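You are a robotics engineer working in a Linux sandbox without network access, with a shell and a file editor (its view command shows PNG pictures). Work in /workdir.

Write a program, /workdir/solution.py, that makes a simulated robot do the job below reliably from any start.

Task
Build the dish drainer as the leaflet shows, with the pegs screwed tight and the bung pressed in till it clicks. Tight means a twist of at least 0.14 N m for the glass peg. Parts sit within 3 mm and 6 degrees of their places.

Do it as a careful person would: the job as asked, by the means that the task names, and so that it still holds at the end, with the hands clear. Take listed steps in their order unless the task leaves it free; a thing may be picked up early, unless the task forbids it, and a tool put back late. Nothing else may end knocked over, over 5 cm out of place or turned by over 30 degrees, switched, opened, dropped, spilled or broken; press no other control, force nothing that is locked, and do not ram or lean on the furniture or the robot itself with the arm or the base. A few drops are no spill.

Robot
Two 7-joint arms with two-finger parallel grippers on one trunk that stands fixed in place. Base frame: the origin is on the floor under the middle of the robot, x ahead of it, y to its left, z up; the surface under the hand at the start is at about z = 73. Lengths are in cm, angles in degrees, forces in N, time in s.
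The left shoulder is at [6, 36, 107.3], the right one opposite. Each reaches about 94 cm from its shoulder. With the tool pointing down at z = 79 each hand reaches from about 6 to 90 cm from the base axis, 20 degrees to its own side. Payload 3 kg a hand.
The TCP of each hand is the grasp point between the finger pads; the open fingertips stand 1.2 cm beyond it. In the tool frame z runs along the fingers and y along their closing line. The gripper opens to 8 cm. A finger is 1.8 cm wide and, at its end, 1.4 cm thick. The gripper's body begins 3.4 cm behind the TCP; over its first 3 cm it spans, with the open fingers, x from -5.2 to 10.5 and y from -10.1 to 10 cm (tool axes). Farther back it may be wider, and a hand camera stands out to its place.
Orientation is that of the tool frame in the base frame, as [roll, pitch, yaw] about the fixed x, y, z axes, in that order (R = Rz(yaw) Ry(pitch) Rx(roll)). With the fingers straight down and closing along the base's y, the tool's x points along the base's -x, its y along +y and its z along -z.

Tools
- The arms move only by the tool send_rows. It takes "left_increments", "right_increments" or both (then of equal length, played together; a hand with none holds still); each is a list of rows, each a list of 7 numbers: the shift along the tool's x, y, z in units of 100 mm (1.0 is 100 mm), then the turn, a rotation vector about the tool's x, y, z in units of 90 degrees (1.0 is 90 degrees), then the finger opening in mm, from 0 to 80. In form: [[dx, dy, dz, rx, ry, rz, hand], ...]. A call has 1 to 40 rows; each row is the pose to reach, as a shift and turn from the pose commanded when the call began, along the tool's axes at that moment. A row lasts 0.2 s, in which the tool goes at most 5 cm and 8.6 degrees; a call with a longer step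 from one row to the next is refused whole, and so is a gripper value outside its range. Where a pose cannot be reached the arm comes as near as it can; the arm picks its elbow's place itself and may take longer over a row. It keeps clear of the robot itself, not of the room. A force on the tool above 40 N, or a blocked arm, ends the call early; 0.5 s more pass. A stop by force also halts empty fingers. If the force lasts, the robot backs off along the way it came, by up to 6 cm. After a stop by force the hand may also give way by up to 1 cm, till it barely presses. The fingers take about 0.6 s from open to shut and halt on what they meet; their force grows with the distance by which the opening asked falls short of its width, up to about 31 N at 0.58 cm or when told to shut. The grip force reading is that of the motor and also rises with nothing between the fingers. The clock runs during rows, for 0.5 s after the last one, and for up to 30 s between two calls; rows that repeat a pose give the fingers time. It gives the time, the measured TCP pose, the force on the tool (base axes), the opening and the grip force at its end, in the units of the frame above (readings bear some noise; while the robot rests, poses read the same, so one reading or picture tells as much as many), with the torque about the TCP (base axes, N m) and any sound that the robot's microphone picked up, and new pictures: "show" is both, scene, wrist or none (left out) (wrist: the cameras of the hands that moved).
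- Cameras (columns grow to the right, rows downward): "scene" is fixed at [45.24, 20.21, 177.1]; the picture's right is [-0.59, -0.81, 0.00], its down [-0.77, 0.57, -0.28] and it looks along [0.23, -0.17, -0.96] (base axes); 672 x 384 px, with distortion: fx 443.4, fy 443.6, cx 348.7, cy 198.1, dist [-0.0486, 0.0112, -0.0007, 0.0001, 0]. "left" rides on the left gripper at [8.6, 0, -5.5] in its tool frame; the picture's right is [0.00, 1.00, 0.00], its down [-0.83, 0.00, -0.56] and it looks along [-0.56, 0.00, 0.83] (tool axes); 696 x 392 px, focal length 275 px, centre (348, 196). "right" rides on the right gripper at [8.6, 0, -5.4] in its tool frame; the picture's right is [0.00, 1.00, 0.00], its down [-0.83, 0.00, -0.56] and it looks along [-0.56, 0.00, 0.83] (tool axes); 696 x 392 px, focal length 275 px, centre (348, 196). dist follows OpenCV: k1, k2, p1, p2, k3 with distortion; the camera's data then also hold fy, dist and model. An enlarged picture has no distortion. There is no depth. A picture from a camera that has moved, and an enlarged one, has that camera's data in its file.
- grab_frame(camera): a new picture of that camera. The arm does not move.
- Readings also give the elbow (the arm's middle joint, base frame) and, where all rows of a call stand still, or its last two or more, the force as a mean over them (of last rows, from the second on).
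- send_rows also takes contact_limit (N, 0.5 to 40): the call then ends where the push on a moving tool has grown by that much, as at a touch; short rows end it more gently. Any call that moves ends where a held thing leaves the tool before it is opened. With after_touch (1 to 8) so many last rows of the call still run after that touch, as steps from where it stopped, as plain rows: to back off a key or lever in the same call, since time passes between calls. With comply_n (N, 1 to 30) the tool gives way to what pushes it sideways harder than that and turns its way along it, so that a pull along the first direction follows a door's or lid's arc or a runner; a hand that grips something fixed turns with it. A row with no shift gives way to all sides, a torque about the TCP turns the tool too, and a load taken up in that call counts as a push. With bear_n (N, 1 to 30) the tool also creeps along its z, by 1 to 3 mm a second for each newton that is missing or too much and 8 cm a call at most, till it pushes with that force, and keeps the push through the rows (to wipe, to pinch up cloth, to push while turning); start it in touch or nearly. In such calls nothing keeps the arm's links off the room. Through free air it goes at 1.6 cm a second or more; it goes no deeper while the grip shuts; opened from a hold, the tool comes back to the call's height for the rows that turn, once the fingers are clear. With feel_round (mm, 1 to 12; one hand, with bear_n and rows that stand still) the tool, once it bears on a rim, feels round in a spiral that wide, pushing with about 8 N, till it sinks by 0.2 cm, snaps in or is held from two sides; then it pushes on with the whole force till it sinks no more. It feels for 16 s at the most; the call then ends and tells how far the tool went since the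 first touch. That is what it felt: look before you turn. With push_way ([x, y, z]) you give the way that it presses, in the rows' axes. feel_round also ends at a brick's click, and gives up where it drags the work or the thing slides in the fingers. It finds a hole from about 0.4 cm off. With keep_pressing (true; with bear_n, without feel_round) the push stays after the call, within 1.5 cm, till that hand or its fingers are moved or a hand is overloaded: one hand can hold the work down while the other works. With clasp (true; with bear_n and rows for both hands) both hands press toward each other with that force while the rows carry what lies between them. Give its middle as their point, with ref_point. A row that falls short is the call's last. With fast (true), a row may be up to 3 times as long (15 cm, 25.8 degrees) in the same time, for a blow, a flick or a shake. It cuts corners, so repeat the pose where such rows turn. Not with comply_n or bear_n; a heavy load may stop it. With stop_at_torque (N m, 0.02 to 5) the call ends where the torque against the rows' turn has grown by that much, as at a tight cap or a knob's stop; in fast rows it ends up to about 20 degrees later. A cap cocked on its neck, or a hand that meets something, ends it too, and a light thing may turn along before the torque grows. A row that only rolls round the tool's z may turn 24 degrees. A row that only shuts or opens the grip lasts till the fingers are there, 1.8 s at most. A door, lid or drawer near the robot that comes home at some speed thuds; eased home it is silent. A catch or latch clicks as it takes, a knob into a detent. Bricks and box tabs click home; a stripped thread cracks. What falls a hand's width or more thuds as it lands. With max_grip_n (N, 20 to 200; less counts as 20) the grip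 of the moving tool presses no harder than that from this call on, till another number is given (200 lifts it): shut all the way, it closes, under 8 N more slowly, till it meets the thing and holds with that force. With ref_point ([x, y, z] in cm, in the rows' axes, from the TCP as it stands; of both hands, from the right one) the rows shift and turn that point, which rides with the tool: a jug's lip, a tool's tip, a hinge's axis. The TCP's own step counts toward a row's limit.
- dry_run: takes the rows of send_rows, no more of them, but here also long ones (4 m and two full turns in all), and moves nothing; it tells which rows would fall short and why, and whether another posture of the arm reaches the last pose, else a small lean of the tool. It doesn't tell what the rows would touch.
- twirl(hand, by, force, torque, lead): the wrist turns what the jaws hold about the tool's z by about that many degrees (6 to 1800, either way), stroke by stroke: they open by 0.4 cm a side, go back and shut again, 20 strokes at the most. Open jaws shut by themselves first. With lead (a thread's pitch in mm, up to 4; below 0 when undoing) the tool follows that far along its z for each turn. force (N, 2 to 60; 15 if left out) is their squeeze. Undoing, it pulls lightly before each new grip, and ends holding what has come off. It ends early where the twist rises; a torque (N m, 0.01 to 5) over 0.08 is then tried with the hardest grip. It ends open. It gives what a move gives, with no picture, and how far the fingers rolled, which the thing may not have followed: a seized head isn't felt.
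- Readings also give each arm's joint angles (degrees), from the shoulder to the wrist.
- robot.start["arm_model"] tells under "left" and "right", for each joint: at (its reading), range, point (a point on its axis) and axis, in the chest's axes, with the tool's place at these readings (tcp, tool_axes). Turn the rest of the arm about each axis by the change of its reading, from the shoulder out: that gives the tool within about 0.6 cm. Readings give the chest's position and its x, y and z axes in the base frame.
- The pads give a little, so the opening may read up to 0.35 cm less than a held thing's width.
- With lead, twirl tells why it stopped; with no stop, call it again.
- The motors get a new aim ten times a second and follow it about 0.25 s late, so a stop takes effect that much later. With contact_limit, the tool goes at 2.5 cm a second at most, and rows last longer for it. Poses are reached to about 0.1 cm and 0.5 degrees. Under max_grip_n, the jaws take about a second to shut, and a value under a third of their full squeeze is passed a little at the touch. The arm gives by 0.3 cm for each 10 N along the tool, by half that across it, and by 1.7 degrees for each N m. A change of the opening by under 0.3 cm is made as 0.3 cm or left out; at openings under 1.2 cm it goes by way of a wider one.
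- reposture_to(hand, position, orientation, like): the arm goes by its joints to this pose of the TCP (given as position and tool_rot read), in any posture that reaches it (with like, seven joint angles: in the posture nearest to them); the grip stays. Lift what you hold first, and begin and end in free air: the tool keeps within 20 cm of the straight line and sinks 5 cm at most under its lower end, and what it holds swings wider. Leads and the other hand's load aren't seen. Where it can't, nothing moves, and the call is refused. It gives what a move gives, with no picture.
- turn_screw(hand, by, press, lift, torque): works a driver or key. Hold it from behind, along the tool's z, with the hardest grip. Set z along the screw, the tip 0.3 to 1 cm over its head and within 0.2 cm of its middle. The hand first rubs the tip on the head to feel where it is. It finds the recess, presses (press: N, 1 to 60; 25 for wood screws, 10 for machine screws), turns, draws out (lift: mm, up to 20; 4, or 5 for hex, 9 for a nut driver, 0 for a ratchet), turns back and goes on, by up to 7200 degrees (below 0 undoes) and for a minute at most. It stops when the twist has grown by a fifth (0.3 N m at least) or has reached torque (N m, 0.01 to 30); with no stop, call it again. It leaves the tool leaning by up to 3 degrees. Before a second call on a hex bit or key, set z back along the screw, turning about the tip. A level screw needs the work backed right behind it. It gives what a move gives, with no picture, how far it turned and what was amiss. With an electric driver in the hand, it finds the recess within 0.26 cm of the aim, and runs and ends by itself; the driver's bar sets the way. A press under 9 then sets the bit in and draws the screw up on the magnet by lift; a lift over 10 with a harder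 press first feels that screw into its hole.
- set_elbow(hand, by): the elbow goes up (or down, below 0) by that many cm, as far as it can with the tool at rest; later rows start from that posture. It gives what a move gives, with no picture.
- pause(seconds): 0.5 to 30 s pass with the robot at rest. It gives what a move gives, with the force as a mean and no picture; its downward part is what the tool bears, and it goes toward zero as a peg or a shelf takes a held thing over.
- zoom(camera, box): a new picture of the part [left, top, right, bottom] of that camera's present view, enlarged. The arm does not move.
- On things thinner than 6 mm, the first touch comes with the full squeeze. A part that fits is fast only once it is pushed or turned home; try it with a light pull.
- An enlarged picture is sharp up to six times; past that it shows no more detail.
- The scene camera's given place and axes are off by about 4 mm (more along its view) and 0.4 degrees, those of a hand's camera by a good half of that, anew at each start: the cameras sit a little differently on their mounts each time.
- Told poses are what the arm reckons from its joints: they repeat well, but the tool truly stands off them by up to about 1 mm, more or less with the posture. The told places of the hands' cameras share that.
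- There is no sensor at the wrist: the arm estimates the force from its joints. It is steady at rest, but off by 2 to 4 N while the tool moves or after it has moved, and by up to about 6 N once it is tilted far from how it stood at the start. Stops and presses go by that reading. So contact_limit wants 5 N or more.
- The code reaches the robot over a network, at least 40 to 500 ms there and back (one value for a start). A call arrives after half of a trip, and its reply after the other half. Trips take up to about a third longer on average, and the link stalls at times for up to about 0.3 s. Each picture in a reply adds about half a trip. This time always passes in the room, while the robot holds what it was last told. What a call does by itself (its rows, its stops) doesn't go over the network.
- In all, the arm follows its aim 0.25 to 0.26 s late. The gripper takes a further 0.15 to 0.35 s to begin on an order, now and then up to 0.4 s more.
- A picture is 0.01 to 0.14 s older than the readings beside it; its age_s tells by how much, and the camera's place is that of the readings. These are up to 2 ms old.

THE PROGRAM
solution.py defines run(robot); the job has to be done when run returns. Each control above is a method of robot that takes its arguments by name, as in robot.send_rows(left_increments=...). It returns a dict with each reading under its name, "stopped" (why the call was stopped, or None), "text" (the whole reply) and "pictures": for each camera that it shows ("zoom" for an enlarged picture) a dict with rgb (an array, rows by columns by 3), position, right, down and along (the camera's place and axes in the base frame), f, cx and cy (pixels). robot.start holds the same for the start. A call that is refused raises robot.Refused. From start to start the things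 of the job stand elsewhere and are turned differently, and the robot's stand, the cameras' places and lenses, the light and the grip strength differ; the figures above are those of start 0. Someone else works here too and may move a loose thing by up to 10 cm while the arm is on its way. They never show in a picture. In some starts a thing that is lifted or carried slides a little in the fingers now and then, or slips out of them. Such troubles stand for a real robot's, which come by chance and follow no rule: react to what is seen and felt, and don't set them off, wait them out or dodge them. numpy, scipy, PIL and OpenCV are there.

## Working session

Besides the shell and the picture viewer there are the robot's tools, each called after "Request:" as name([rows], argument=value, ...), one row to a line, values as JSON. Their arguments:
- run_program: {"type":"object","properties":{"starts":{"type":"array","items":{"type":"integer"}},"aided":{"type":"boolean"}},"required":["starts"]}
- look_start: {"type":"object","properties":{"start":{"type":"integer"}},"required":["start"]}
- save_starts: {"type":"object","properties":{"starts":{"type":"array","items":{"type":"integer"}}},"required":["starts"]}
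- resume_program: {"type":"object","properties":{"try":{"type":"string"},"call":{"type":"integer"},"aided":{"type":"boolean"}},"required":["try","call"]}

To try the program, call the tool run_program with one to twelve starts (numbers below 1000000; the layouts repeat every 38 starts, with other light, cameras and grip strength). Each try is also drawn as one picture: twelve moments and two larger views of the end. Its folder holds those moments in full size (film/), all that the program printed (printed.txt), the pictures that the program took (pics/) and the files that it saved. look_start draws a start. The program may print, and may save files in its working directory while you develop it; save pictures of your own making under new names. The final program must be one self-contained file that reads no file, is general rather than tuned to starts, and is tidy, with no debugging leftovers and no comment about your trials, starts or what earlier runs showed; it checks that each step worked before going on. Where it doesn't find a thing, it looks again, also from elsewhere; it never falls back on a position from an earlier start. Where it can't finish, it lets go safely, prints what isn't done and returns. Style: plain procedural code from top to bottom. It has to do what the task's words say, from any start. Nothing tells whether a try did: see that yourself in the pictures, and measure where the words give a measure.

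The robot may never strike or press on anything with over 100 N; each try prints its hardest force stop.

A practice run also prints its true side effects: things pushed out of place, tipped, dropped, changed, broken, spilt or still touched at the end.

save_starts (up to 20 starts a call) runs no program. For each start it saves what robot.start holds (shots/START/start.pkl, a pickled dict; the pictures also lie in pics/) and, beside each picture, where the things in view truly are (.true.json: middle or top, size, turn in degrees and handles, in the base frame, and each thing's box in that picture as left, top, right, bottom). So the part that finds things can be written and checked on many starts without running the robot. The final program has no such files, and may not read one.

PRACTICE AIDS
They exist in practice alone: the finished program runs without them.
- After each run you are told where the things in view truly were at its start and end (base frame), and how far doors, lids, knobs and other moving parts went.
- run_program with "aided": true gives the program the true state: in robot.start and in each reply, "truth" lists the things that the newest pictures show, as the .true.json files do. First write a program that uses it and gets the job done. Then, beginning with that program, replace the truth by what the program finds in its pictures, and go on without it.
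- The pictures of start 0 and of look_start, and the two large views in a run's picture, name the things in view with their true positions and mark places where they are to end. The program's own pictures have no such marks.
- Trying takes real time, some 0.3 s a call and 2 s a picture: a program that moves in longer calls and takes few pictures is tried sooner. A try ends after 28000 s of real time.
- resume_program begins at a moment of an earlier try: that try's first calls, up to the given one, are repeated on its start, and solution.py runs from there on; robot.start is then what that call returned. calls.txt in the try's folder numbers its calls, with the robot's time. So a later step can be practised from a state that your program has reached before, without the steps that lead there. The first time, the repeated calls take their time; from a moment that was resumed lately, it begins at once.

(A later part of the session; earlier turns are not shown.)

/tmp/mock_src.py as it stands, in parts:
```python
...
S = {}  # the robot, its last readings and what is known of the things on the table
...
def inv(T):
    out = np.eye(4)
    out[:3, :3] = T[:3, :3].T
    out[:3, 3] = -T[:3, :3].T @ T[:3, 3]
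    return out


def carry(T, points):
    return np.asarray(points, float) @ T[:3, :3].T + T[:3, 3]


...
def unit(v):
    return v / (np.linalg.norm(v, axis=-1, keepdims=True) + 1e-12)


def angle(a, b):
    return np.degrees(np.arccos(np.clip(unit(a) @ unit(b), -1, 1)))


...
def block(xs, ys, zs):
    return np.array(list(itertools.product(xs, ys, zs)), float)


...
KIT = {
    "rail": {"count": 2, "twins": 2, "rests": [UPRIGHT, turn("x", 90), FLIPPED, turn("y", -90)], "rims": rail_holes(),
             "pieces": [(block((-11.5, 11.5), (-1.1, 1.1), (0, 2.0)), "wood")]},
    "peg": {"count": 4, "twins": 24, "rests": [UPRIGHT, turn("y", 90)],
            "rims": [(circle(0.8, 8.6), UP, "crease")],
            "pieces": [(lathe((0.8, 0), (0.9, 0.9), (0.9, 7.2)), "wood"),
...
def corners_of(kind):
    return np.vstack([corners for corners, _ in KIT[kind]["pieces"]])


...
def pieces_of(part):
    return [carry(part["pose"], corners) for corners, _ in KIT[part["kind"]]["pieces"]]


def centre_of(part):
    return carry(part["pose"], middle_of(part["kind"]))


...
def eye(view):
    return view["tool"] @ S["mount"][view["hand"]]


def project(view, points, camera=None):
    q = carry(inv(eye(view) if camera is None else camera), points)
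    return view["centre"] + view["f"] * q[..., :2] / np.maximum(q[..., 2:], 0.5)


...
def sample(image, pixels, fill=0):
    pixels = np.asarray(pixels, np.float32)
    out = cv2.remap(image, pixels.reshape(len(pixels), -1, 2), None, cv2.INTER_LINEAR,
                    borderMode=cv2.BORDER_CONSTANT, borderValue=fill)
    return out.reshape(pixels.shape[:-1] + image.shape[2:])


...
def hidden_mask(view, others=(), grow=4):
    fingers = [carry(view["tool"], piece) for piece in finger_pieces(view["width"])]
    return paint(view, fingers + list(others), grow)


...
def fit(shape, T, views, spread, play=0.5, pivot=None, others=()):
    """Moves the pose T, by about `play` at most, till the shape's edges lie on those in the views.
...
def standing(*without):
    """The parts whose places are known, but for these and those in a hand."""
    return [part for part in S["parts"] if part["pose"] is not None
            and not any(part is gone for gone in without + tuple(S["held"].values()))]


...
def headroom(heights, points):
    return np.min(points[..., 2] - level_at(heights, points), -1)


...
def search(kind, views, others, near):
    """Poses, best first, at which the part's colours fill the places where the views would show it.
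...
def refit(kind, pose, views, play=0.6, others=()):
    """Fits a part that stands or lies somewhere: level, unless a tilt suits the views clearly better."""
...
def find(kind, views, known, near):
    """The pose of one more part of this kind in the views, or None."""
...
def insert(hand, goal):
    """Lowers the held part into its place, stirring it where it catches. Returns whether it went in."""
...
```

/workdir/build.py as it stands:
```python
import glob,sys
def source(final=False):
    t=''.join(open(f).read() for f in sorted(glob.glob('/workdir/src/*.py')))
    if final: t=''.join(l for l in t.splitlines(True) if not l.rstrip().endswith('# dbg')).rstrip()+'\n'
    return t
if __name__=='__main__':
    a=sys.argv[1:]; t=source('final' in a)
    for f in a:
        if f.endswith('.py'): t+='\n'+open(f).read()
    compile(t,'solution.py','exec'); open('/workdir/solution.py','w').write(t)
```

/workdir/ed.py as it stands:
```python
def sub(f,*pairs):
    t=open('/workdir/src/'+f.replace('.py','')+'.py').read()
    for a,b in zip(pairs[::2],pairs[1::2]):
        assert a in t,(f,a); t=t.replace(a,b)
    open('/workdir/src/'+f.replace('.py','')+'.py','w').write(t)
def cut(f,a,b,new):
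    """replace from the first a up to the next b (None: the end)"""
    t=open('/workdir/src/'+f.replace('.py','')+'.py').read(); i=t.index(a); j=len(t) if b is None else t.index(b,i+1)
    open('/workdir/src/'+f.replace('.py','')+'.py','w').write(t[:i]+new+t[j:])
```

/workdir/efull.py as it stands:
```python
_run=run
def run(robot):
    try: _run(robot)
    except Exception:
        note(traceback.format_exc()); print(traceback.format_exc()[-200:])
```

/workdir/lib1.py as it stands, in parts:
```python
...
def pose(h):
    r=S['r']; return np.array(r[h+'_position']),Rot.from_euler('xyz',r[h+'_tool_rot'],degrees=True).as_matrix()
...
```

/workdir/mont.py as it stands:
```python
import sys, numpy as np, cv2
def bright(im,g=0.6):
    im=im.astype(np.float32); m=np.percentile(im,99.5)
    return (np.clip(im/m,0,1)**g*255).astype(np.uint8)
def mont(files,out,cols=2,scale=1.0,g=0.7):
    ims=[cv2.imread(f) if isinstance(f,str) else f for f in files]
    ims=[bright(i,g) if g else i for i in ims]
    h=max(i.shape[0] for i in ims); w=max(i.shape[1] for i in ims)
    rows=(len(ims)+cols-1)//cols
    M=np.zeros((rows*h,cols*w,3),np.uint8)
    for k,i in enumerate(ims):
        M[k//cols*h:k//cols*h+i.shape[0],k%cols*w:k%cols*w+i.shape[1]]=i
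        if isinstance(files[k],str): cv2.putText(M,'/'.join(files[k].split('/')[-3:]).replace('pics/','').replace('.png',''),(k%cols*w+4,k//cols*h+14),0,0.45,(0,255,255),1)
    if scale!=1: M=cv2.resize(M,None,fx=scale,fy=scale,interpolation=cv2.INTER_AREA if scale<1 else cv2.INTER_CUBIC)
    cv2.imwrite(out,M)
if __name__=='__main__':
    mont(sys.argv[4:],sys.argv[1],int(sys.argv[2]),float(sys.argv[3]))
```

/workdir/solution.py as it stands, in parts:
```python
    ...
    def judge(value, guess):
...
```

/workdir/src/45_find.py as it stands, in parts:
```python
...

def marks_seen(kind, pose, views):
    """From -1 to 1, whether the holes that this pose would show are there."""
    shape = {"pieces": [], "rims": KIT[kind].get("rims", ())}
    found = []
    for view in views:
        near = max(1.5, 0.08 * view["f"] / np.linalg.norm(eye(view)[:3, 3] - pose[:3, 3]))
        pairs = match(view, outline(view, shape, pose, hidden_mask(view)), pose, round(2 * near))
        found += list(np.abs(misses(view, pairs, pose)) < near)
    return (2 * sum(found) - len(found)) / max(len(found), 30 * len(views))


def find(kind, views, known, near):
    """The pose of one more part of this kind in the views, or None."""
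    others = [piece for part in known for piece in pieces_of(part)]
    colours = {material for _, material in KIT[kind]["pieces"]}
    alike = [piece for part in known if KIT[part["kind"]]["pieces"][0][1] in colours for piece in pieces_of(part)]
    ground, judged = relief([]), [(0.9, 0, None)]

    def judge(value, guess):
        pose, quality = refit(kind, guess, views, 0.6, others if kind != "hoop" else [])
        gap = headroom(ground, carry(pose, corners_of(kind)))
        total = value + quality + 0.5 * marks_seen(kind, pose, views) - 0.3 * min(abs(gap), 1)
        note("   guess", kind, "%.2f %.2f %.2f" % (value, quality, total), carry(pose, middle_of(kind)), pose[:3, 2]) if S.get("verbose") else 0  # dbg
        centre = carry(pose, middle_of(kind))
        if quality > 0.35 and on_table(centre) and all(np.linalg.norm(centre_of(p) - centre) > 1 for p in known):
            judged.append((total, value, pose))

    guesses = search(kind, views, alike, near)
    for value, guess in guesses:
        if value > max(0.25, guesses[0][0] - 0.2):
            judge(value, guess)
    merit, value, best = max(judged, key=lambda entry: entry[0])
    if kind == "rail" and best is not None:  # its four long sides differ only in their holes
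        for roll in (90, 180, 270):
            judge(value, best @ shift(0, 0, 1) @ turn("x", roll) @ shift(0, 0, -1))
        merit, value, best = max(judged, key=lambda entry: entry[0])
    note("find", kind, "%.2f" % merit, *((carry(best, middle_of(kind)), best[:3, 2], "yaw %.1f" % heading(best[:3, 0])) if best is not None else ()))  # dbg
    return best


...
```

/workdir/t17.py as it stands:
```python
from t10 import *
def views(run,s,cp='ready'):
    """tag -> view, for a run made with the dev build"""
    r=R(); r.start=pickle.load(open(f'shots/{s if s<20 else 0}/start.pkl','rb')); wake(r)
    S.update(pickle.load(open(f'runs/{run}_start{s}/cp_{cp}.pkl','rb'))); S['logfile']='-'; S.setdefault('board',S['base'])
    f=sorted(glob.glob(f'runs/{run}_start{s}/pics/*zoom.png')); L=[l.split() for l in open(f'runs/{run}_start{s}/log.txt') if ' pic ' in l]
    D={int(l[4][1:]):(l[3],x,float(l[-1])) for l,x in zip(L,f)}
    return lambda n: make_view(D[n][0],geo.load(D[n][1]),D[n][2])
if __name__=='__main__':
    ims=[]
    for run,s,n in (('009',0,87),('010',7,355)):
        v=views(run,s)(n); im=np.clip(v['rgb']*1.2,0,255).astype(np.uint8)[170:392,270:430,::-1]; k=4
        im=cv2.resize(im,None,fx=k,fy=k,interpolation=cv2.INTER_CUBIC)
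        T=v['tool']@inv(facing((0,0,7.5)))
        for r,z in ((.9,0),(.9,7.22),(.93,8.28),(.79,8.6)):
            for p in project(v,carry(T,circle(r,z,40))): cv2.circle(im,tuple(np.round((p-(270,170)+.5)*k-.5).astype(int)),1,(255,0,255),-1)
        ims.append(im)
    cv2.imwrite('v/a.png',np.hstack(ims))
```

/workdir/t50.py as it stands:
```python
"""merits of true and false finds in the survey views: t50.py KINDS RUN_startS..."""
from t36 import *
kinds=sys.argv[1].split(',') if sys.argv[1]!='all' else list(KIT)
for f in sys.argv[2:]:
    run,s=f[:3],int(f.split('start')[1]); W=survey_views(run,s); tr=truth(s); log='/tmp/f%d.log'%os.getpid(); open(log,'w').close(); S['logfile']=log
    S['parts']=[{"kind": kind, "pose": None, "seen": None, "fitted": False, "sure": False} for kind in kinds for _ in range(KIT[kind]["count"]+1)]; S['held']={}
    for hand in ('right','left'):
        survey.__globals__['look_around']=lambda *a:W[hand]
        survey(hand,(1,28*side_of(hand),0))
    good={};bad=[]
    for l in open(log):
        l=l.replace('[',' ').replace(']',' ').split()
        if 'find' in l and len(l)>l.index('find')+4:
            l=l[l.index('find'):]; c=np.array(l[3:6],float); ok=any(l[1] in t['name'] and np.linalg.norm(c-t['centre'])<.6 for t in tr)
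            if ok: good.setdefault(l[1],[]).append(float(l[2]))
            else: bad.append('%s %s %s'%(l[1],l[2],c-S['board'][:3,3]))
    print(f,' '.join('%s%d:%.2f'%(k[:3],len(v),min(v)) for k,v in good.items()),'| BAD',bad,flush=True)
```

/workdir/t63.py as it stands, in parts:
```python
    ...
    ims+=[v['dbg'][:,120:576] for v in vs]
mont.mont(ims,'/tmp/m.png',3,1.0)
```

```bash
cd /workdir; cat > /tmp/p.py <<'EOF'
import sys; sys.path.insert(0,'/workdir')
from ed import *
sub('45_find','''def marks_seen(kind, pose, views):
    """From -1 to 1, whether the holes that this pose would show are there."""
''','''def hollow_seen(pose, views):
    """From -1 to 1, whether the holder is dark within its open end and bright on its closed one."""
    votes = []
    for view, (z, way) in itertools.product(views, ((8.95, 1), (0, -1))):
        end = carry(pose, block(np.linspace(-3.4, 3.4, 12), np.linspace(-2.1, 2.1, 8), (z,)))
        pixels = project(view, end)
        levels = sample(view["rgb"], pixels)[sample(hidden_mask(view), pixels, 1) == 0, 1] / S["white"][view["hand"]][1]
        if way * unit(eye(view)[:3, 3] - end.mean(0)) @ pose[:3, 2] > 0.3 and len(levels) > 40:
            votes.append(way * np.clip((0.31 - np.percentile(levels, 15)) / 0.1, -1, 1))
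    return sum(votes) / max(len(votes), 1)


def marks_seen(kind, pose, views):
    """From -1 to 1, whether the holes that this pose would show are there."""
    if kind == "holder":
        return hollow_seen(pose, views)
''')
EOF
python3 /tmp/p.py; python3 build.py efull.py; cat > t65.py <<'EOF'
"""finds replayed: margin of the best attitude over the next. t65.py KIND RUNS"""
from t17 import *
import re,sys
def cases(pat,kind):
    for d in sorted(glob.glob(f'runs/{pat}_start*')):
        run,s=d[5:8],int(d.split('start')[1]); pics=[]; cp='ready'; used=False; n=0
        for l in open(d+'/log.txt'):
            m=re.search(r' pic (\w+) d(\d+)',l)
            if m:
                if used: pics=[]; used=False
                pics.append(int(m[2]))
            elif re.search(r' (find|take|in hand|in place|base|calibrated) ',l): used=True
            m=re.search(r'CHECKPOINT (s\d+)',l)
            if m: cp=m[1]
            m=re.search(r'#(\d+) find %s ([\d.]+) \[(.*?)\] \[(.*?)\]'%kind,l)
            if m and pics and n<7:
                n+=1; yield run,s,cp,pics[-3:],np.array(m[3].split(),float),np.array(m[4].split(),float)
if __name__=='__main__':
  kind=sys.argv[1]
  for pat in sys.argv[2:]:
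    out={}
    for run,s,cp,pics,c,z in cases(pat,kind):
        V=views(run,s,cp); vs=[V(n) for n in pics]; S['verbose']=1; log='/tmp/h%d.log'%os.getpid(); open(log,'w').close(); S['logfile']=log
        find(kind,vs,[p for p in standing() if np.linalg.norm(centre_of(p)-c)>2 and (p['kind']!=kind or KIT[kind]['count']>1)],(c[0],c[1],3))
        G=[]
        for l in open(log):
            m=re.search(r'guess \w+ (\S+) (\S+) (\S+) \[(.*?)\] \[(.*?)\]',l)
            if m: G.append((float(m[3]),np.array(m[5].split(),float)))
        G.sort(key=lambda g:-g[0])
        if not G: continue
        nxt=[g for g in G if angle(g[1],G[0][1])>45]
        out.setdefault(s,[]).append('#%d z%d %.2f+%s%s'%(pics[-1],round(G[0][1][2]),G[0][0],'%.2f'%(G[0][0]-nxt[0][0]) if nxt else '-','!' if angle(z,G[0][1])>45 else ''))
    for s,v in out.items(): print(pat,s,'; '.join(v),flush=True)
EOF
(timeout 570 python3 t65.py holder 016 019 020 > /tmp/a.txt 2>&1 & timeout 570 python3 t65.py bung 016 019 020 > /tmp/b.txt 2>&1; wait); cat /tmp/a.txt /tmp/b.txt | cut -c1-190
```

```text
016 1 #36 z1 2.16+0.69
016 11 #38 z1 2.12+1.14
016 13 #38 z1 2.15+1.19
016 14 #39 z1 2.12+1.00; #310 z1 2.16+0.51; #317 z1 1.97+0.34; #329 z1 2.13+0.60; #335 z1 1.93+0.89!; #372 z-1 2.17+0.34!; #378 z-1 1.98+0.40
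016 16 #37 z1 1.97+0.51
016 17 #37 z1 2.12+1.09
016 18 #38 z1 1.99+0.94
016 19 #38 z1 2.06+1.06
016 3 #38 z1 2.17+0.49
016 6 #38 z1 2.12+1.02
016 7 #37 z1 2.12+1.05
016 9 #37 z1 1.97+0.76
019 20 #38 z1 2.10+0.99
019 21 #40 z1 2.14+0.80; #375 z1 2.10+0.46; #382 z1 1.78+0.94
019 22 #38 z1 2.14+0.68; #346 z1 2.11+1.17; #353 z1 1.89+0.90
019 23 #38 z1 2.02+0.57
019 24 #39 z1 1.95+0.98
019 25 #41 z1 2.20+1.09
019 26 #37 z1 2.09+1.05
019 27 #38 z1 2.15+1.09
019 28 #38 z1 2.10+0.62
019 29 #37 z1 2.15+1.04
019 30 #38 z1 2.06+1.07
019 31 #37 z1 2.06+0.69
020 114 #41 z1 2.13+1.00; #381 z1 2.14+0.92; #388 z1 1.99+0.85
020 115 #38 z1 2.15+1.01
020 116 #38 z1 2.06+1.11; #437 z1 2.04+0.88; #445 z1 1.83+0.67; #462 z1 2.07+0.59; #468 z1 1.85+0.61
020 119 #36 z1 2.03+0.88; #241 z1 2.04+0.58; #248 z1 1.80+0.66; #707 z1 2.11+1.03; #714 z1 2.09+0.98
020 120 #38 z1 2.17+1.02; #485 z1 2.05+0.51; #491 z1 2.01+0.65!; #510 z1 2.04+0.90; #517 z1 1.99+0.91
020 121 #39 z1 2.10+0.93; #769 z1 2.04+0.69; #775 z1 2.00+0.46; #788 z1 1.98+0.62; #794 z1 1.95+0.54; #797 z1 2.20+0.44
020 123 #40 z1 2.08+0.88; #581 z0 2.17+0.58!; #588 z0 2.12+1.09
020 125 #41 z1 2.21+1.04; #432 z0 2.34+0.96!; #438 z0 2.24+1.26; #451 z0 2.21+0.91; #459 z0 2.22+1.27; #472 z0 2.28+0.98; #480 z0 2.24+1.24
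020 128 #38 z1 2.09+0.93; #474 z1 2.10+0.99; #480 z1 2.06+0.86
020 135 #40 z1 2.02+0.73; #633 z1 2.01+0.77; #639 z1 1.83+0.41!; #662 z0 2.03+0.28; #669 z0 1.96+0.29
020 139 #38 z1 2.21+1.01; #568 z1 2.02+0.74; #575 z1 2.00+0.98
020 143 #40 z1 2.17+0.67; #504 z1 2.11+0.99; #511 z1 1.94+0.57
016 1 #19 z1 1.49+0.26; #257 z1 1.63+0.07
016 11 #21 z0 1.85+0.36; #310 z0 2.08+0.75; #328 z0 2.22+0.71
016 13 #21 z-1 1.60+0.02; #291 z-1 2.08+0.35; #311 z0 2.21+0.69; #330 z1 2.08+0.52
016 14 #20 z1 1.80+0.14; #266 z1 2.05+0.43
016 16 #20 z1 1.81+0.28; #248 z1 1.75+0.09
016 17 #20 z-1 1.66+0.27; #250 z-1 2.05+0.41; #270 z0 1.73+0.38
016 18 #20 z0 1.61+0.05; #252 z0 2.25+0.60
016 19 #21 z0 1.67+0.13; #325 z0 2.07+0.64
016 3 #21 z1 1.91+0.28
016 6 #21 z-1 1.65+0.02; #257 z0 2.05+0.61; #277 z0 2.25+0.73
016 7 #20 z1 1.92+0.29; #302 z1 2.16+0.66
016 9 #20 z1 1.48+0.20; #299 z1 2.18+0.53
019 20 #20 z1 1.93+0.37; #284 z1 1.95+0.25
019 21 #20 z1 1.72+0.21; #333 z1 1.65+0.07
019 22 #21 z0 1.42+0.19; #264 z0 2.10+0.68; #288 z0 2.07+0.62; #308 z0 1.68+0.24
019 23 #21 z1 1.84+0.16; #274 z1 1.70+0.20
019 24 #19 z1 1.95+0.25; #293 z1 1.91+0.32
019 25 #22 z-1 1.78+0.22; #306 z-1 2.17+0.41; #327 z0 2.34+0.94
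019 26 #20 z1 1.98+0.29; #335 z1 2.15+0.44
019 27 #21 z0 1.55+0.03!; #278 z0 1.64+0.18
019 28 #21 z-1 1.51+0.17; #305 z-1 1.95+0.21; #324 z0 2.27+0.75
019 29 #20 z1 1.86+0.15; #309 z1 2.25+0.56
019 30 #21 z1 1.72+0.08; #269 z1 1.69+0.08!; #288 z0 1.71+0.12; #308 z0 1.83+0.61
019 31 #20 z1 1.78+0.21; #286 z1 1.97+0.41
020 114 #21 z1 1.95+0.19; #328 z1 2.10+0.39; #345 z1 1.90+0.25; #351 z1 2.06+0.36
020 115 #21 z1 1.48+0.10; #660 z1 1.93+0.28; #675 z0 1.95+0.20; #681 z0 2.25+0.65
020 116 #20 z1 1.61+0.10; #362 z1 1.48+0.00!; #373 z1 2.00+0.37; #379 z1 1.87+0.40; #395 z1 1.96+0.29; #401 z1 1.67+0.26
020 119 #19 z1 1.51+0.04; #578 z1 2.15+0.70; #593 z-1 1.68+0.28; #601 z-1 2.07+0.54; #621 z0 1.78+0.65; #642 z0 1.87+0.75; #664 z0 1.87+0.77
020 120 #21 z0 1.73+0.09; #407 z0 2.16+0.61; #422 z0 1.76+0.14; #428 z0 2.03+0.59; #448 z0 1.98+0.85
020 121 #21 z1 1.80+0.25
020 123 #20 z1 1.53+0.17; #395 z1 2.18+0.64; #410 z-1 1.87+0.23; #417 z-1 1.98+0.38; #429 z-1 1.98+0.42; #440 z-1 1.87+0.30; #451 z0 1.68+0.22!
020 125 #21 z0 1.82+0.39; #346 z0 2.18+0.72; #361 z0 1.86+0.28; #367 z0 2.20+0.79; #388 z0 2.41+0.94
020 128 #21 z1 1.83+0.20; #394 z1 2.11+0.53; #410 z1 1.91+0.18; #416 z1 2.05+0.58; #452 z-1 1.66+0.32; #458 z-1 2.08+0.55
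020 135 #20 z1 1.90+0.28; #581 z1 2.22+0.57; #596 z1 1.89+0.27; #602 z1 2.21+0.68
020 139 #21 z-1 1.73+0.13; #387 z-1 2.14+0.45; #400 z-1 1.98+0.32; #412 z-1 2.16+0.46; #424 z-1 2.19+0.48; #437 z-1 2.16+0.52; #449 z-1 2.07+0.33
020 143 #20 z1 1.89+0.40; #464 z1 2.12+0.63; #479 z0 1.67+0.09; #485 z0 2.11+0.61
```

```bash
cd /workdir; grep -E "bung" runs/019_start30/log.txt | sed -E 's/ +/ /g' | cut -c1-150; cat > t66.py <<'EOF'
from t65 import *
import mont
ims=[]
for run,s,last in (('016',1,257),('016',16,248),('019',21,333),('019',30,269),('020',116,362),('019',27,278)):
    for r2,s2,cp,pics,c,z in cases(run,'bung'):
        if (s2,pics[-1])==(s,last): break
    V=views(run,s,cp); vs=[V(n) for n in pics]; S['verbose']=1; log='/tmp/h.log'; open(log,'w').close(); S['logfile']=log
    T=find('bung',vs,[p for p in standing() if p['kind']!='bung'],(c[0],c[1],3))
    print(run,s,carry(inv(S['board']),c)); L=[re.sub(' +',' ',l.split('guess bung')[1].strip()) for l in open(log) if 'guess' in l]
    print('\n'.join(sorted(L,key=lambda l:-float(l.split()[2]))[:4]))
    vs=[V(n) for n in pics]; fit(KIT['bung'],T,vs,[0]*6,0.1); row=[]
    for v in vs:
        p=project(v,c).astype(int); im=cv2.copyMakeBorder(v['dbg'],100,100,100,100,0); row.append(im[p[1]:p[1]+200,p[0]:p[0]+200])
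    ims+=row+[row[0]*0]*(3-len(row))
mont.mont(ims,'/tmp/m.png',6,1.15)
EOF
python3 t66.py
```

```text
19.9 #21 find bung 1.76 [ 81.56 -23.54 75.07] [-0. 0. 1.] yaw -80.0
879.2 #269 find bung 1.51 [ 81.67 -23.72 75.37] [ 0.39 0.92 -0.07] yaw -158.8
879.2 #269 leg bung right 26.5 False [ 81.32 -23.49 76.22 -13.81 -22.01 0. -22.3 ] [45.77 -9.49 75.09 0. 15. -0. -0. ]
904.2 #271 take bung right q0.50 [ 0.01 0.2 -0.03 4.38 -0.34 0.33] [ 81.04 -24.67 75.45]
914.7 #278 in hand bung q0.10 [ 0.04 -0. 0.05 -0. 0.17 0. ]
926.3 #288 find bung 1.72 [46.48 -9.47 74.17] [ 1. -0.02 -0. ] yaw 89.1
926.3 #288 leg bung left 24.1 False [ 46.48 -9.49 74.77 1.48 -0.02 0. -90.93] [45.52 -9.49 74.77 -0. -0. 0. -0. ]
952.3 #291 take bung left q0.98 [ 0. 0.07 0.14 0.66 -0.01 0. ] [45.52 -9.39 74.17]
961.0 #297 in hand bung q1.00 [-0.02 0.01 -0.03 0.04 -0.04 -0. ]
975.9 #308 find bung 1.84 [45.45 -9.53 74.17] [-0.02 1. -0. ] yaw 1.4
975.9 #308 leg bung right 18.2 True [ 45.4 -8.48 74.75 -52.45 -2.99 0. 90.2 ] [ 61.34 -14.12 76.9 26.53 26.5 -0. 134.97]
1000.4 #311 take bung right q1.00 [ 0.01 -0.14 0.1 1.47 0.1 0. ] [ 45.62 -10.53 74.17]
1012.5 #318 in hand bung q0.95 [ 0.06 0. 0.08 -0. 0.06 -0. ]
1027.0 #323 in hand bung q1.00 [ 0.01 0. 0.01 -0.02 0.05 0.01]
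1030.2 #325 insert bung short 0.69 of 0.8
1036.2 #329 in place bung q0.81 [-0. -0.04 0.09 0.24 -0.36 0. ]
1036.2 #329 STEP 11 bung
016 1 [ 16.94 -35.98   0.3 ]
1.00 0.63 1.63 [ 88.43 -37.46 74.27] [ 0. -0. 1.]
0.96 0.52 1.56 [ 88.43 -37.48 74.84] [-0.68 -0.73 0. ]
0.97 0.40 1.39 [ 88.43 -37.63 74.62] [ 0.25 0.97 -0. ]
0.94 0.49 1.39 [ 88.48 -37.36 74.38] [ 0.66 -0.75 0.05]
016 16 [ 11.77 -37.44   1.1 ]
1.00 0.60 1.75 [ 78.32 -43.95 75.14] [-0. 0. 1.]
0.96 0.58 1.66 [ 78.41 -44.01 75.42] [-0.49 0.87 0.07]
0.97 0.51 1.50 [ 78.49 -43.98 75.41] [-0.96 0.27 -0.05]
0.95 0.41 1.41 [ 78.26 -43.92 75.24] [ 0.99 -0.17 -0. ]
019 21 [ 12.29 -37.81   1.1 ]
0.99 0.57 1.65 [ 88.81 -29.3 75.11] [-0. -0. 1.]
0.97 0.55 1.58 [ 88.84 -29.23 75.21] [ 0.68 -0.74 0. ]
0.96 0.37 1.31 [ 88.83 -29.49 75.21] [0.45 0.89 0. ]
0.99 0.52 1.24 [ 88.93 -29.29 75.53] [ 0. -0. -1.]
019 30 [ 15.15 -22.21   1.4 ]
0.98 0.60 1.69 [ 81.71 -23.63 75.12] [-0.1 0.05 0.99]
0.95 0.57 1.61 [ 81.76 -23.7 75.33] [ 0.08 0.99 -0.1 ]
0.92 0.37 1.24 [ 81.64 -23.46 75.17] [ 0.75 -0.66 0. ]
0.95 0.36 1.22 [ 81.81 -23.76 75.17] [-0.74 0.67 -0. ]
020 116 [ 15.6  -34.15   1.47]
0.99 0.53 1.48 [ 91.99 -30.7 75.12] [-0. -0. 1.]
0.98 0.55 1.48 [ 92.03 -30.75 75.5 ] [-0.72 0.7 -0.06]
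0.97 0.50 1.40 [ 91.98 -30.71 75.22] [ 0.58 0.81 -0. ]
0.98 0.42 1.31 [ 92.29 -30.73 75.22] [-1. 0.1 -0. ]
019 27 [ 11.74 -40.58   0.2 ]
0.96 0.57 1.64 [ 78.27 -42.1 74.2 ] [-0.05 -1. -0. ]
0.97 0.43 1.46 [ 78.09 -42.22 74.1 ] [ 0. -0. 1.]
0.89 0.44 1.43 [ 78.37 -42.39 74.2 ] [-0.41 0.91 0. ]
0.95 0.42 1.18 [ 78.22 -42.2 74.64] [-0.14 -0.03 -0.99]
```

View /tmp/m.png

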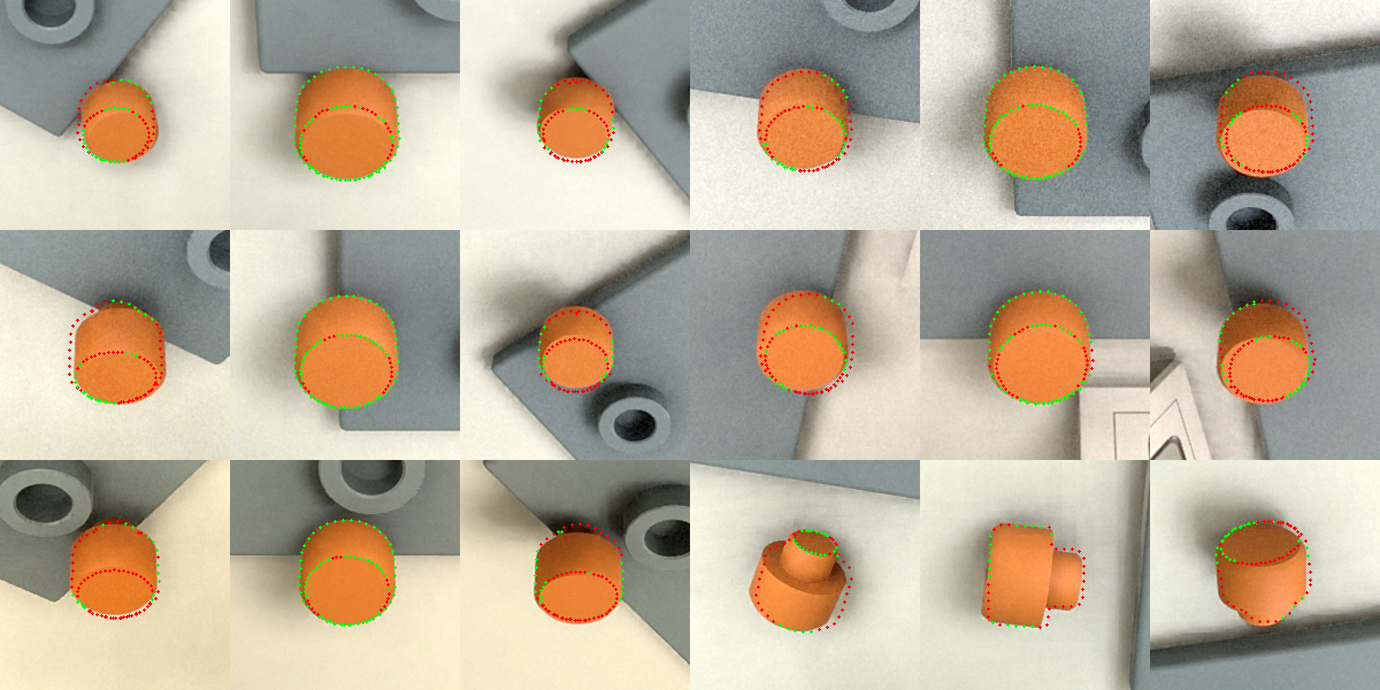

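```bash
cd /workdir; cat > /tmp/p.py <<'EOF'
import sys; sys.path.insert(0,'/workdir')
from ed import *
sub('45_find','''def hollow_seen(pose, views):''','''def hollow_seen(poses, views):''',
'''    for view, (z, way) in itertools.product(views, ((8.95, 1), (0, -1))):''','''    for (pose, view), (z, way) in itertools.product(zip(poses, views), ((8.95, 1), (0, -1))):''',
'''def marks_seen(kind, pose, views):
    """From -1 to 1, whether the holes that this pose would show are there."""''','''def marks_seen(kind, poses, views):
    """From -1 to 1, whether each view shows the holes that it would with the part at its pose."""''',
'return hollow_seen(pose, views)','return hollow_seen(poses, views)',
'''    found = []
    for view in views:
        near''','''    found = []
    for pose, view in zip(poses, views):
        near''',
'''        pose, quality = refit(kind, guess, views, 0.6, others if kind != "hoop" else [])
        gap = headroom(ground, carry(pose, corners_of(kind)))
        total = value + quality + 0.5 * marks_seen(kind, pose, views) - 0.3 * min(abs(gap), 1)
''','''        pose, quality = refit(kind, guess, views, 0.6, hiding)
        # views from different sides disagree a little about the place, so each is also fitted by itself
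        poses, shares = zip(*[fit(KIT[kind], pose, [view], (0.02, 0.02, 0.02, 0, 0, 0), 0.25, None, hiding)
                              for view in views])
        quality = max(quality, np.mean(shares))
        gap = headroom(ground, carry(pose, corners_of(kind)))
        total = value + quality + 0.5 * marks_seen(kind, poses, views) - 0.3 * min(abs(gap), 1)
''','''    others = [piece for part in known for piece in pieces_of(part)]
    colours''','''    hiding = [piece for part in known if kind != "hoop" for piece in pieces_of(part)]
    colours''')
EOF
python3 /tmp/p.py; python3 build.py efull.py; (timeout 570 python3 t65.py bung 016 > /tmp/a.txt 2>&1 & timeout 570 python3 t65.py bung 019 020 > /tmp/b.txt 2>&1; wait); cat /tmp/a.txt /tmp/b.txt | cut -c1-190
```

```text
016 1 #19 z1 1.49+0.26; #257 z1 1.90+0.33
016 11 #21 z0 1.85+0.30; #310 z0 2.13+0.79; #328 z0 2.40+0.86
016 13 #21 z-1 1.60+0.02; #291 z-1 2.15+0.41; #311 z0 2.20+0.63; #330 z1 2.05+0.49
016 14 #20 z1 1.80+0.14; #266 z1 2.06+0.43
016 16 #20 z1 1.82+0.29; #248 z1 2.22+0.52
016 17 #20 z-1 1.66+0.26; #250 z-1 2.18+0.52; #270 z0 2.22+0.83
016 18 #20 z0 1.61+0.05; #252 z0 2.27+0.61
016 19 #21 z0 1.67+0.13; #325 z0 2.08+0.63
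016 3 #21 z1 1.91+0.28
016 6 #21 z-1 1.65+0.02; #257 z0 2.19+0.70; #277 z0 2.25+0.71
016 7 #20 z1 1.91+0.28; #302 z1 2.14+0.66
016 9 #20 z1 1.48+0.20; #299 z1 2.23+0.58
019 20 #20 z1 1.94+0.38; #284 z1 2.25+0.55
019 21 #20 z1 1.75+0.24; #333 z1 2.17+0.55
019 22 #21 z0 1.42+0.19; #264 z0 2.25+0.82; #288 z0 2.17+0.73; #308 z0 2.34+0.90
019 23 #21 z1 1.84+0.16; #274 z1 2.21+0.73
019 24 #19 z1 1.95+0.27; #293 z1 2.15+0.58
019 25 #22 z-1 1.77+0.21; #306 z-1 2.19+0.40; #327 z0 2.38+0.98
019 26 #20 z1 1.98+0.29; #335 z1 2.19+0.48
019 27 #21 z0 1.54+0.02!; #278 z0 1.91+0.39
019 28 #21 z-1 1.51+0.18; #305 z-1 2.18+0.40; #324 z0 2.26+0.73
019 29 #20 z1 1.88+0.17; #309 z1 2.25+0.56
019 30 #21 z1 1.72+0.08; #269 z1 1.92+0.30!; #288 z0 2.10+0.51; #308 z0 2.23+0.96
019 31 #20 z1 1.78+0.21; #286 z1 2.17+0.45
020 114 #21 z1 1.95+0.19; #328 z1 2.24+0.54; #345 z1 1.90+0.25; #351 z1 2.17+0.47
020 115 #21 z1 1.48+0.10; #660 z1 2.04+0.36; #675 z0 1.95+0.20; #681 z0 2.25+0.64
020 116 #20 z1 1.61+0.10; #362 z1 2.11+0.66!; #373 z1 2.01+0.36; #379 z1 2.03+0.56; #395 z1 1.96+0.29; #401 z1 2.02+0.57
020 119 #19 z1 1.51+0.04; #578 z1 2.15+0.67; #593 z-1 1.72+0.32; #601 z-1 2.10+0.54; #621 z0 1.79+0.64; #642 z0 1.88+0.76; #664 z0 1.85+0.75
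020 120 #21 z0 1.73+0.08; #407 z0 2.20+0.67; #422 z0 1.76+0.14; #428 z0 2.10+0.59; #448 z0 2.01+0.78
020 121 #21 z1 1.80+0.25
020 123 #20 z1 1.53+0.17; #395 z1 2.27+0.75; #410 z-1 1.87+0.23; #417 z-1 2.23+0.53; #429 z-1 2.25+0.59; #440 z-1 2.26+0.60; #451 z0 1.67+0.20!
020 125 #21 z0 1.83+0.40; #346 z0 2.19+0.73; #361 z0 1.86+0.28; #367 z0 2.19+0.72; #388 z0 2.40+0.92
020 128 #21 z1 1.85+0.22; #394 z1 2.12+0.53; #410 z1 1.93+0.20; #416 z1 2.24+0.78; #452 z-1 1.66+0.32; #458 z-1 2.12+0.59
020 135 #20 z1 1.90+0.28; #581 z1 2.22+0.55; #596 z1 1.89+0.27; #602 z1 2.19+0.67
020 139 #21 z-1 1.73+0.13; #387 z-1 2.12+0.42; #400 z-1 2.11+0.43; #412 z-1 2.16+0.48; #424 z-1 2.15+0.46; #437 z-1 2.16+0.50; #449 z-1 2.17+0.43
020 143 #20 z1 1.89+0.41; #464 z1 2.14+0.65; #479 z0 1.67+0.09; #485 z0 2.12+0.60
```

```bash
cd /workdir; sed -i 's/        nxt=\[g for g in G if angle(g\[1\],G\[0\]\[1\])>45\]/        nxt=[g for g in G if angle(g[1],G[0][1])>45 and (kind!="rail" or abs(g[1][2])>.5 or abs(G[0][1][2])>.5 or angle(g[1],G[0][1])>135)]/' t65.py; (timeout 575 python3 t65.py rail 016 > /tmp/a.txt 2>&1 & timeout 575 python3 t65.py rail 019 > /tmp/b.txt 2>&1; wait); cat /tmp/a.txt /tmp/b.txt | cut -c1-190
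```

```text
016 1 #19 z1 1.99+0.31; #19 z1 2.04+0.28
016 11 #21 z1 2.08+0.28; #21 z1 1.98+0.32; #67 z1 2.03+0.34; #73 z1 2.31+0.26
016 13 #21 z1 2.08+0.29; #21 z1 2.04+0.32; #71 z1 2.00+0.34; #79 z1 2.21+0.34
016 14 #20 z1 2.12+0.29; #20 z1 1.99+0.33
016 16 #20 z1 2.03+0.29; #20 z1 1.96+0.32
016 17 #20 z1 2.07+0.29; #20 z1 1.98+0.32
016 18 #20 z1 1.99+0.33; #20 z1 2.06+0.28
016 19 #21 z1 2.09+0.28; #21 z1 1.99+0.31; #98 z1 2.05+0.28; #106 z1 2.29+0.29
016 3 #21 z1 2.08+0.28; #21 z1 2.03+0.33
016 6 #21 z1 2.01+0.28; #21 z1 1.96+0.31
016 7 #20 z1 2.13+0.27; #20 z1 2.02+0.34; #86 z1 2.03+0.32; #92 z1 2.21+0.29
016 9 #20 z1 2.05+0.28; #20 z1 1.99+0.31
019 20 #20 z1 2.05+0.25; #20 z1 1.95+0.34
019 21 #20 z1 2.07+0.30; #20 z1 2.01+0.37
019 22 #21 z1 1.98+0.36; #21 z1 2.03+0.30
019 23 #21 z1 2.03+0.32; #21 z1 2.08+0.28; #68 z1 2.03+0.34; #76 z1 2.28+0.35
019 24 #19 z1 2.15+0.29; #19 z1 2.05+0.32; #87 z1 1.89+0.37; #93 z1 2.27+0.31
019 25 #22 z1 2.06+0.27; #22 z1 1.92+0.34; #58 z1 2.07+0.32; #65 z1 2.20+0.37
019 26 #20 z1 2.06+0.31; #20 z1 1.95+0.33; #84 z1 2.07+0.34; #90 z1 2.29+0.30
019 27 #21 z1 2.03+0.33; #21 z1 2.06+0.27
019 28 #21 z1 2.00+0.29; #21 z1 1.94+0.31; #95 z1 2.01+0.28; #102 z1 2.26+0.30
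019 29 #20 z1 2.04+0.23; #20 z1 2.02+0.34
019 30 #21 z1 1.96+0.32; #21 z1 1.98+0.28
019 31 #20 z1 2.10+0.30; #20 z1 1.95+0.30
```

```bash
cd /workdir; (timeout 575 python3 t50.py all $(cd runs; ls -d 016_start{1,3,6,7,9,11}) > /tmp/a.txt 2>&1 & timeout 575 python3 t50.py all $(cd runs; ls -d 016_start{13,14,16,17,18,19}) > /tmp/b.txt 2>&1; wait); cat /tmp/a.txt /tmp/b.txt | cut -c1-220
```

```text
016_start1 rai2:2.01 peg4:1.45 bun1:1.48 hoo5:1.46 hol1:2.15 div1:1.50 | BAD []
016_start11 rai2:1.98 peg4:1.63 bun1:1.85 hoo5:1.44 hol1:2.12 div1:1.54 | BAD []
016_start3 rai2:2.03 peg4:1.46 bun1:1.92 hoo5:1.35 hol1:2.17 div1:1.55 | BAD []
016_start6 rai2:1.97 peg4:1.47 bun1:1.68 hoo5:1.48 hol1:2.21 div1:1.54 | BAD []
016_start7 rai2:2.02 peg4:1.60 bun1:1.92 hoo5:1.38 hol1:2.13 div1:1.59 | BAD []
016_start9 rai2:1.98 peg4:1.56 bun1:1.42 hoo5:1.44 hol1:2.04 div1:1.49 | BAD []
016_start13 rai2:2.03 peg4:1.59 bun1:1.63 hoo5:1.48 hol1:2.13 div1:1.61 | BAD []
016_start14 rai2:1.99 peg4:1.41 bun1:1.86 hoo5:1.49 hol1:2.15 div1:1.55 | BAD []
016_start16 rai2:1.96 peg4:1.28 bun1:1.83 hoo5:1.43 hol1:2.04 div1:1.61 | BAD []
016_start17 rai2:1.98 peg4:1.45 bun1:1.65 hoo5:1.42 hol1:2.13 div1:1.46 | BAD []
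016_start18 rai2:1.99 peg4:1.58 bun1:1.61 hoo5:1.47 hol1:2.08 div1:1.58 | BAD []
016_start19 rai2:2.00 peg4:1.62 bun1:1.67 hoo5:1.49 hol1:2.09 div1:1.59 | BAD []
```

```bash
cd /workdir
python3 build.py efull.py; tail -8 solution.py; grep -n "def sweep\|def threaded\|def hollow_seen\|shares" solution.py; (timeout 560 python3 mock.py 9 efull.py; grep -E "STEP|Error" /tmp/mock/log.txt | tail -2)
```

```text
    import base64, zlib  # dbg
    S.update(pickle.loads(zlib.decompress(base64.b64decode(blob))), robot=robot, reply=robot.start, grips={})  # dbg

_run=run
def run(robot):
    try: _run(robot)
    except Exception:
        note(traceback.format_exc()); print(traceback.format_exc()[-200:])
632:def sweep(hand, poses, opening, fast):
945:    shares = []
954:        shares.append(np.nansum(values, 1) / weight)
955:    return (np.mean(shares, 0) + np.min(shares, 0)) / 2
1078:def hollow_seen(poses, views):
1113:        poses, shares = zip(*[fit(KIT[kind], pose, [view], (0.02, 0.02, 0.02, 0, 0, 0), 0.25, None, hiding)
1115:        quality = max(quality, np.mean(shares))
1509:def threaded(part):
The dish drainer is built.
sim 703 s, calls 386, cpu 14 s strained rows: 0
674.5 #368 STEP 12 holder
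698.8 #382 STEP 13 divider
```

```bash
cd /workdir; for d in runs/016_start* runs/019_start* runs/013_start*; do echo -n "$(basename $d | sed 's/.*start//'):$(grep -m1 calibrated $d/log.txt | sed -E 's/.*base \[ *//' | awk '{printf "%.0f,%.0f", $1,$2}') "; done; echo; cat build.py
```

```text
1:71,-2 11:72,4 13:66,4 14:76,-1 16:67,-7 17:72,-2 18:67,-7 19:76,3 3:66,9 6:66,3 7:66,4 9:77,9 20:66,-1 21:77,8 22:66,8 23:66,4 24:67,-7 25:66,9 26:71,4 27:67,-2 28:72,3 29:72,8 30:67,-2 31:72,3 0:71,-1 10:66,-2 12:77,9 13:66,4 15:77,-6 18:67,-7 2:76,4 3:66,9 4:67,4 5:67,-7 8:67,-6 9:77,9 
import glob,sys
def source(final=False):
    t=''.join(open(f).read() for f in sorted(glob.glob('/workdir/src/*.py')))
    if final: t=''.join(l for l in t.splitlines(True) if not l.rstrip().endswith('# dbg')).rstrip()+'\n'
    return t
if __name__=='__main__':
    a=sys.argv[1:]; t=source('final' in a)
    for f in a:
        if f.endswith('.py'): t+='\n'+open(f).read()
    compile(t,'solution.py','exec'); open('/workdir/solution.py','w').write(t)
```

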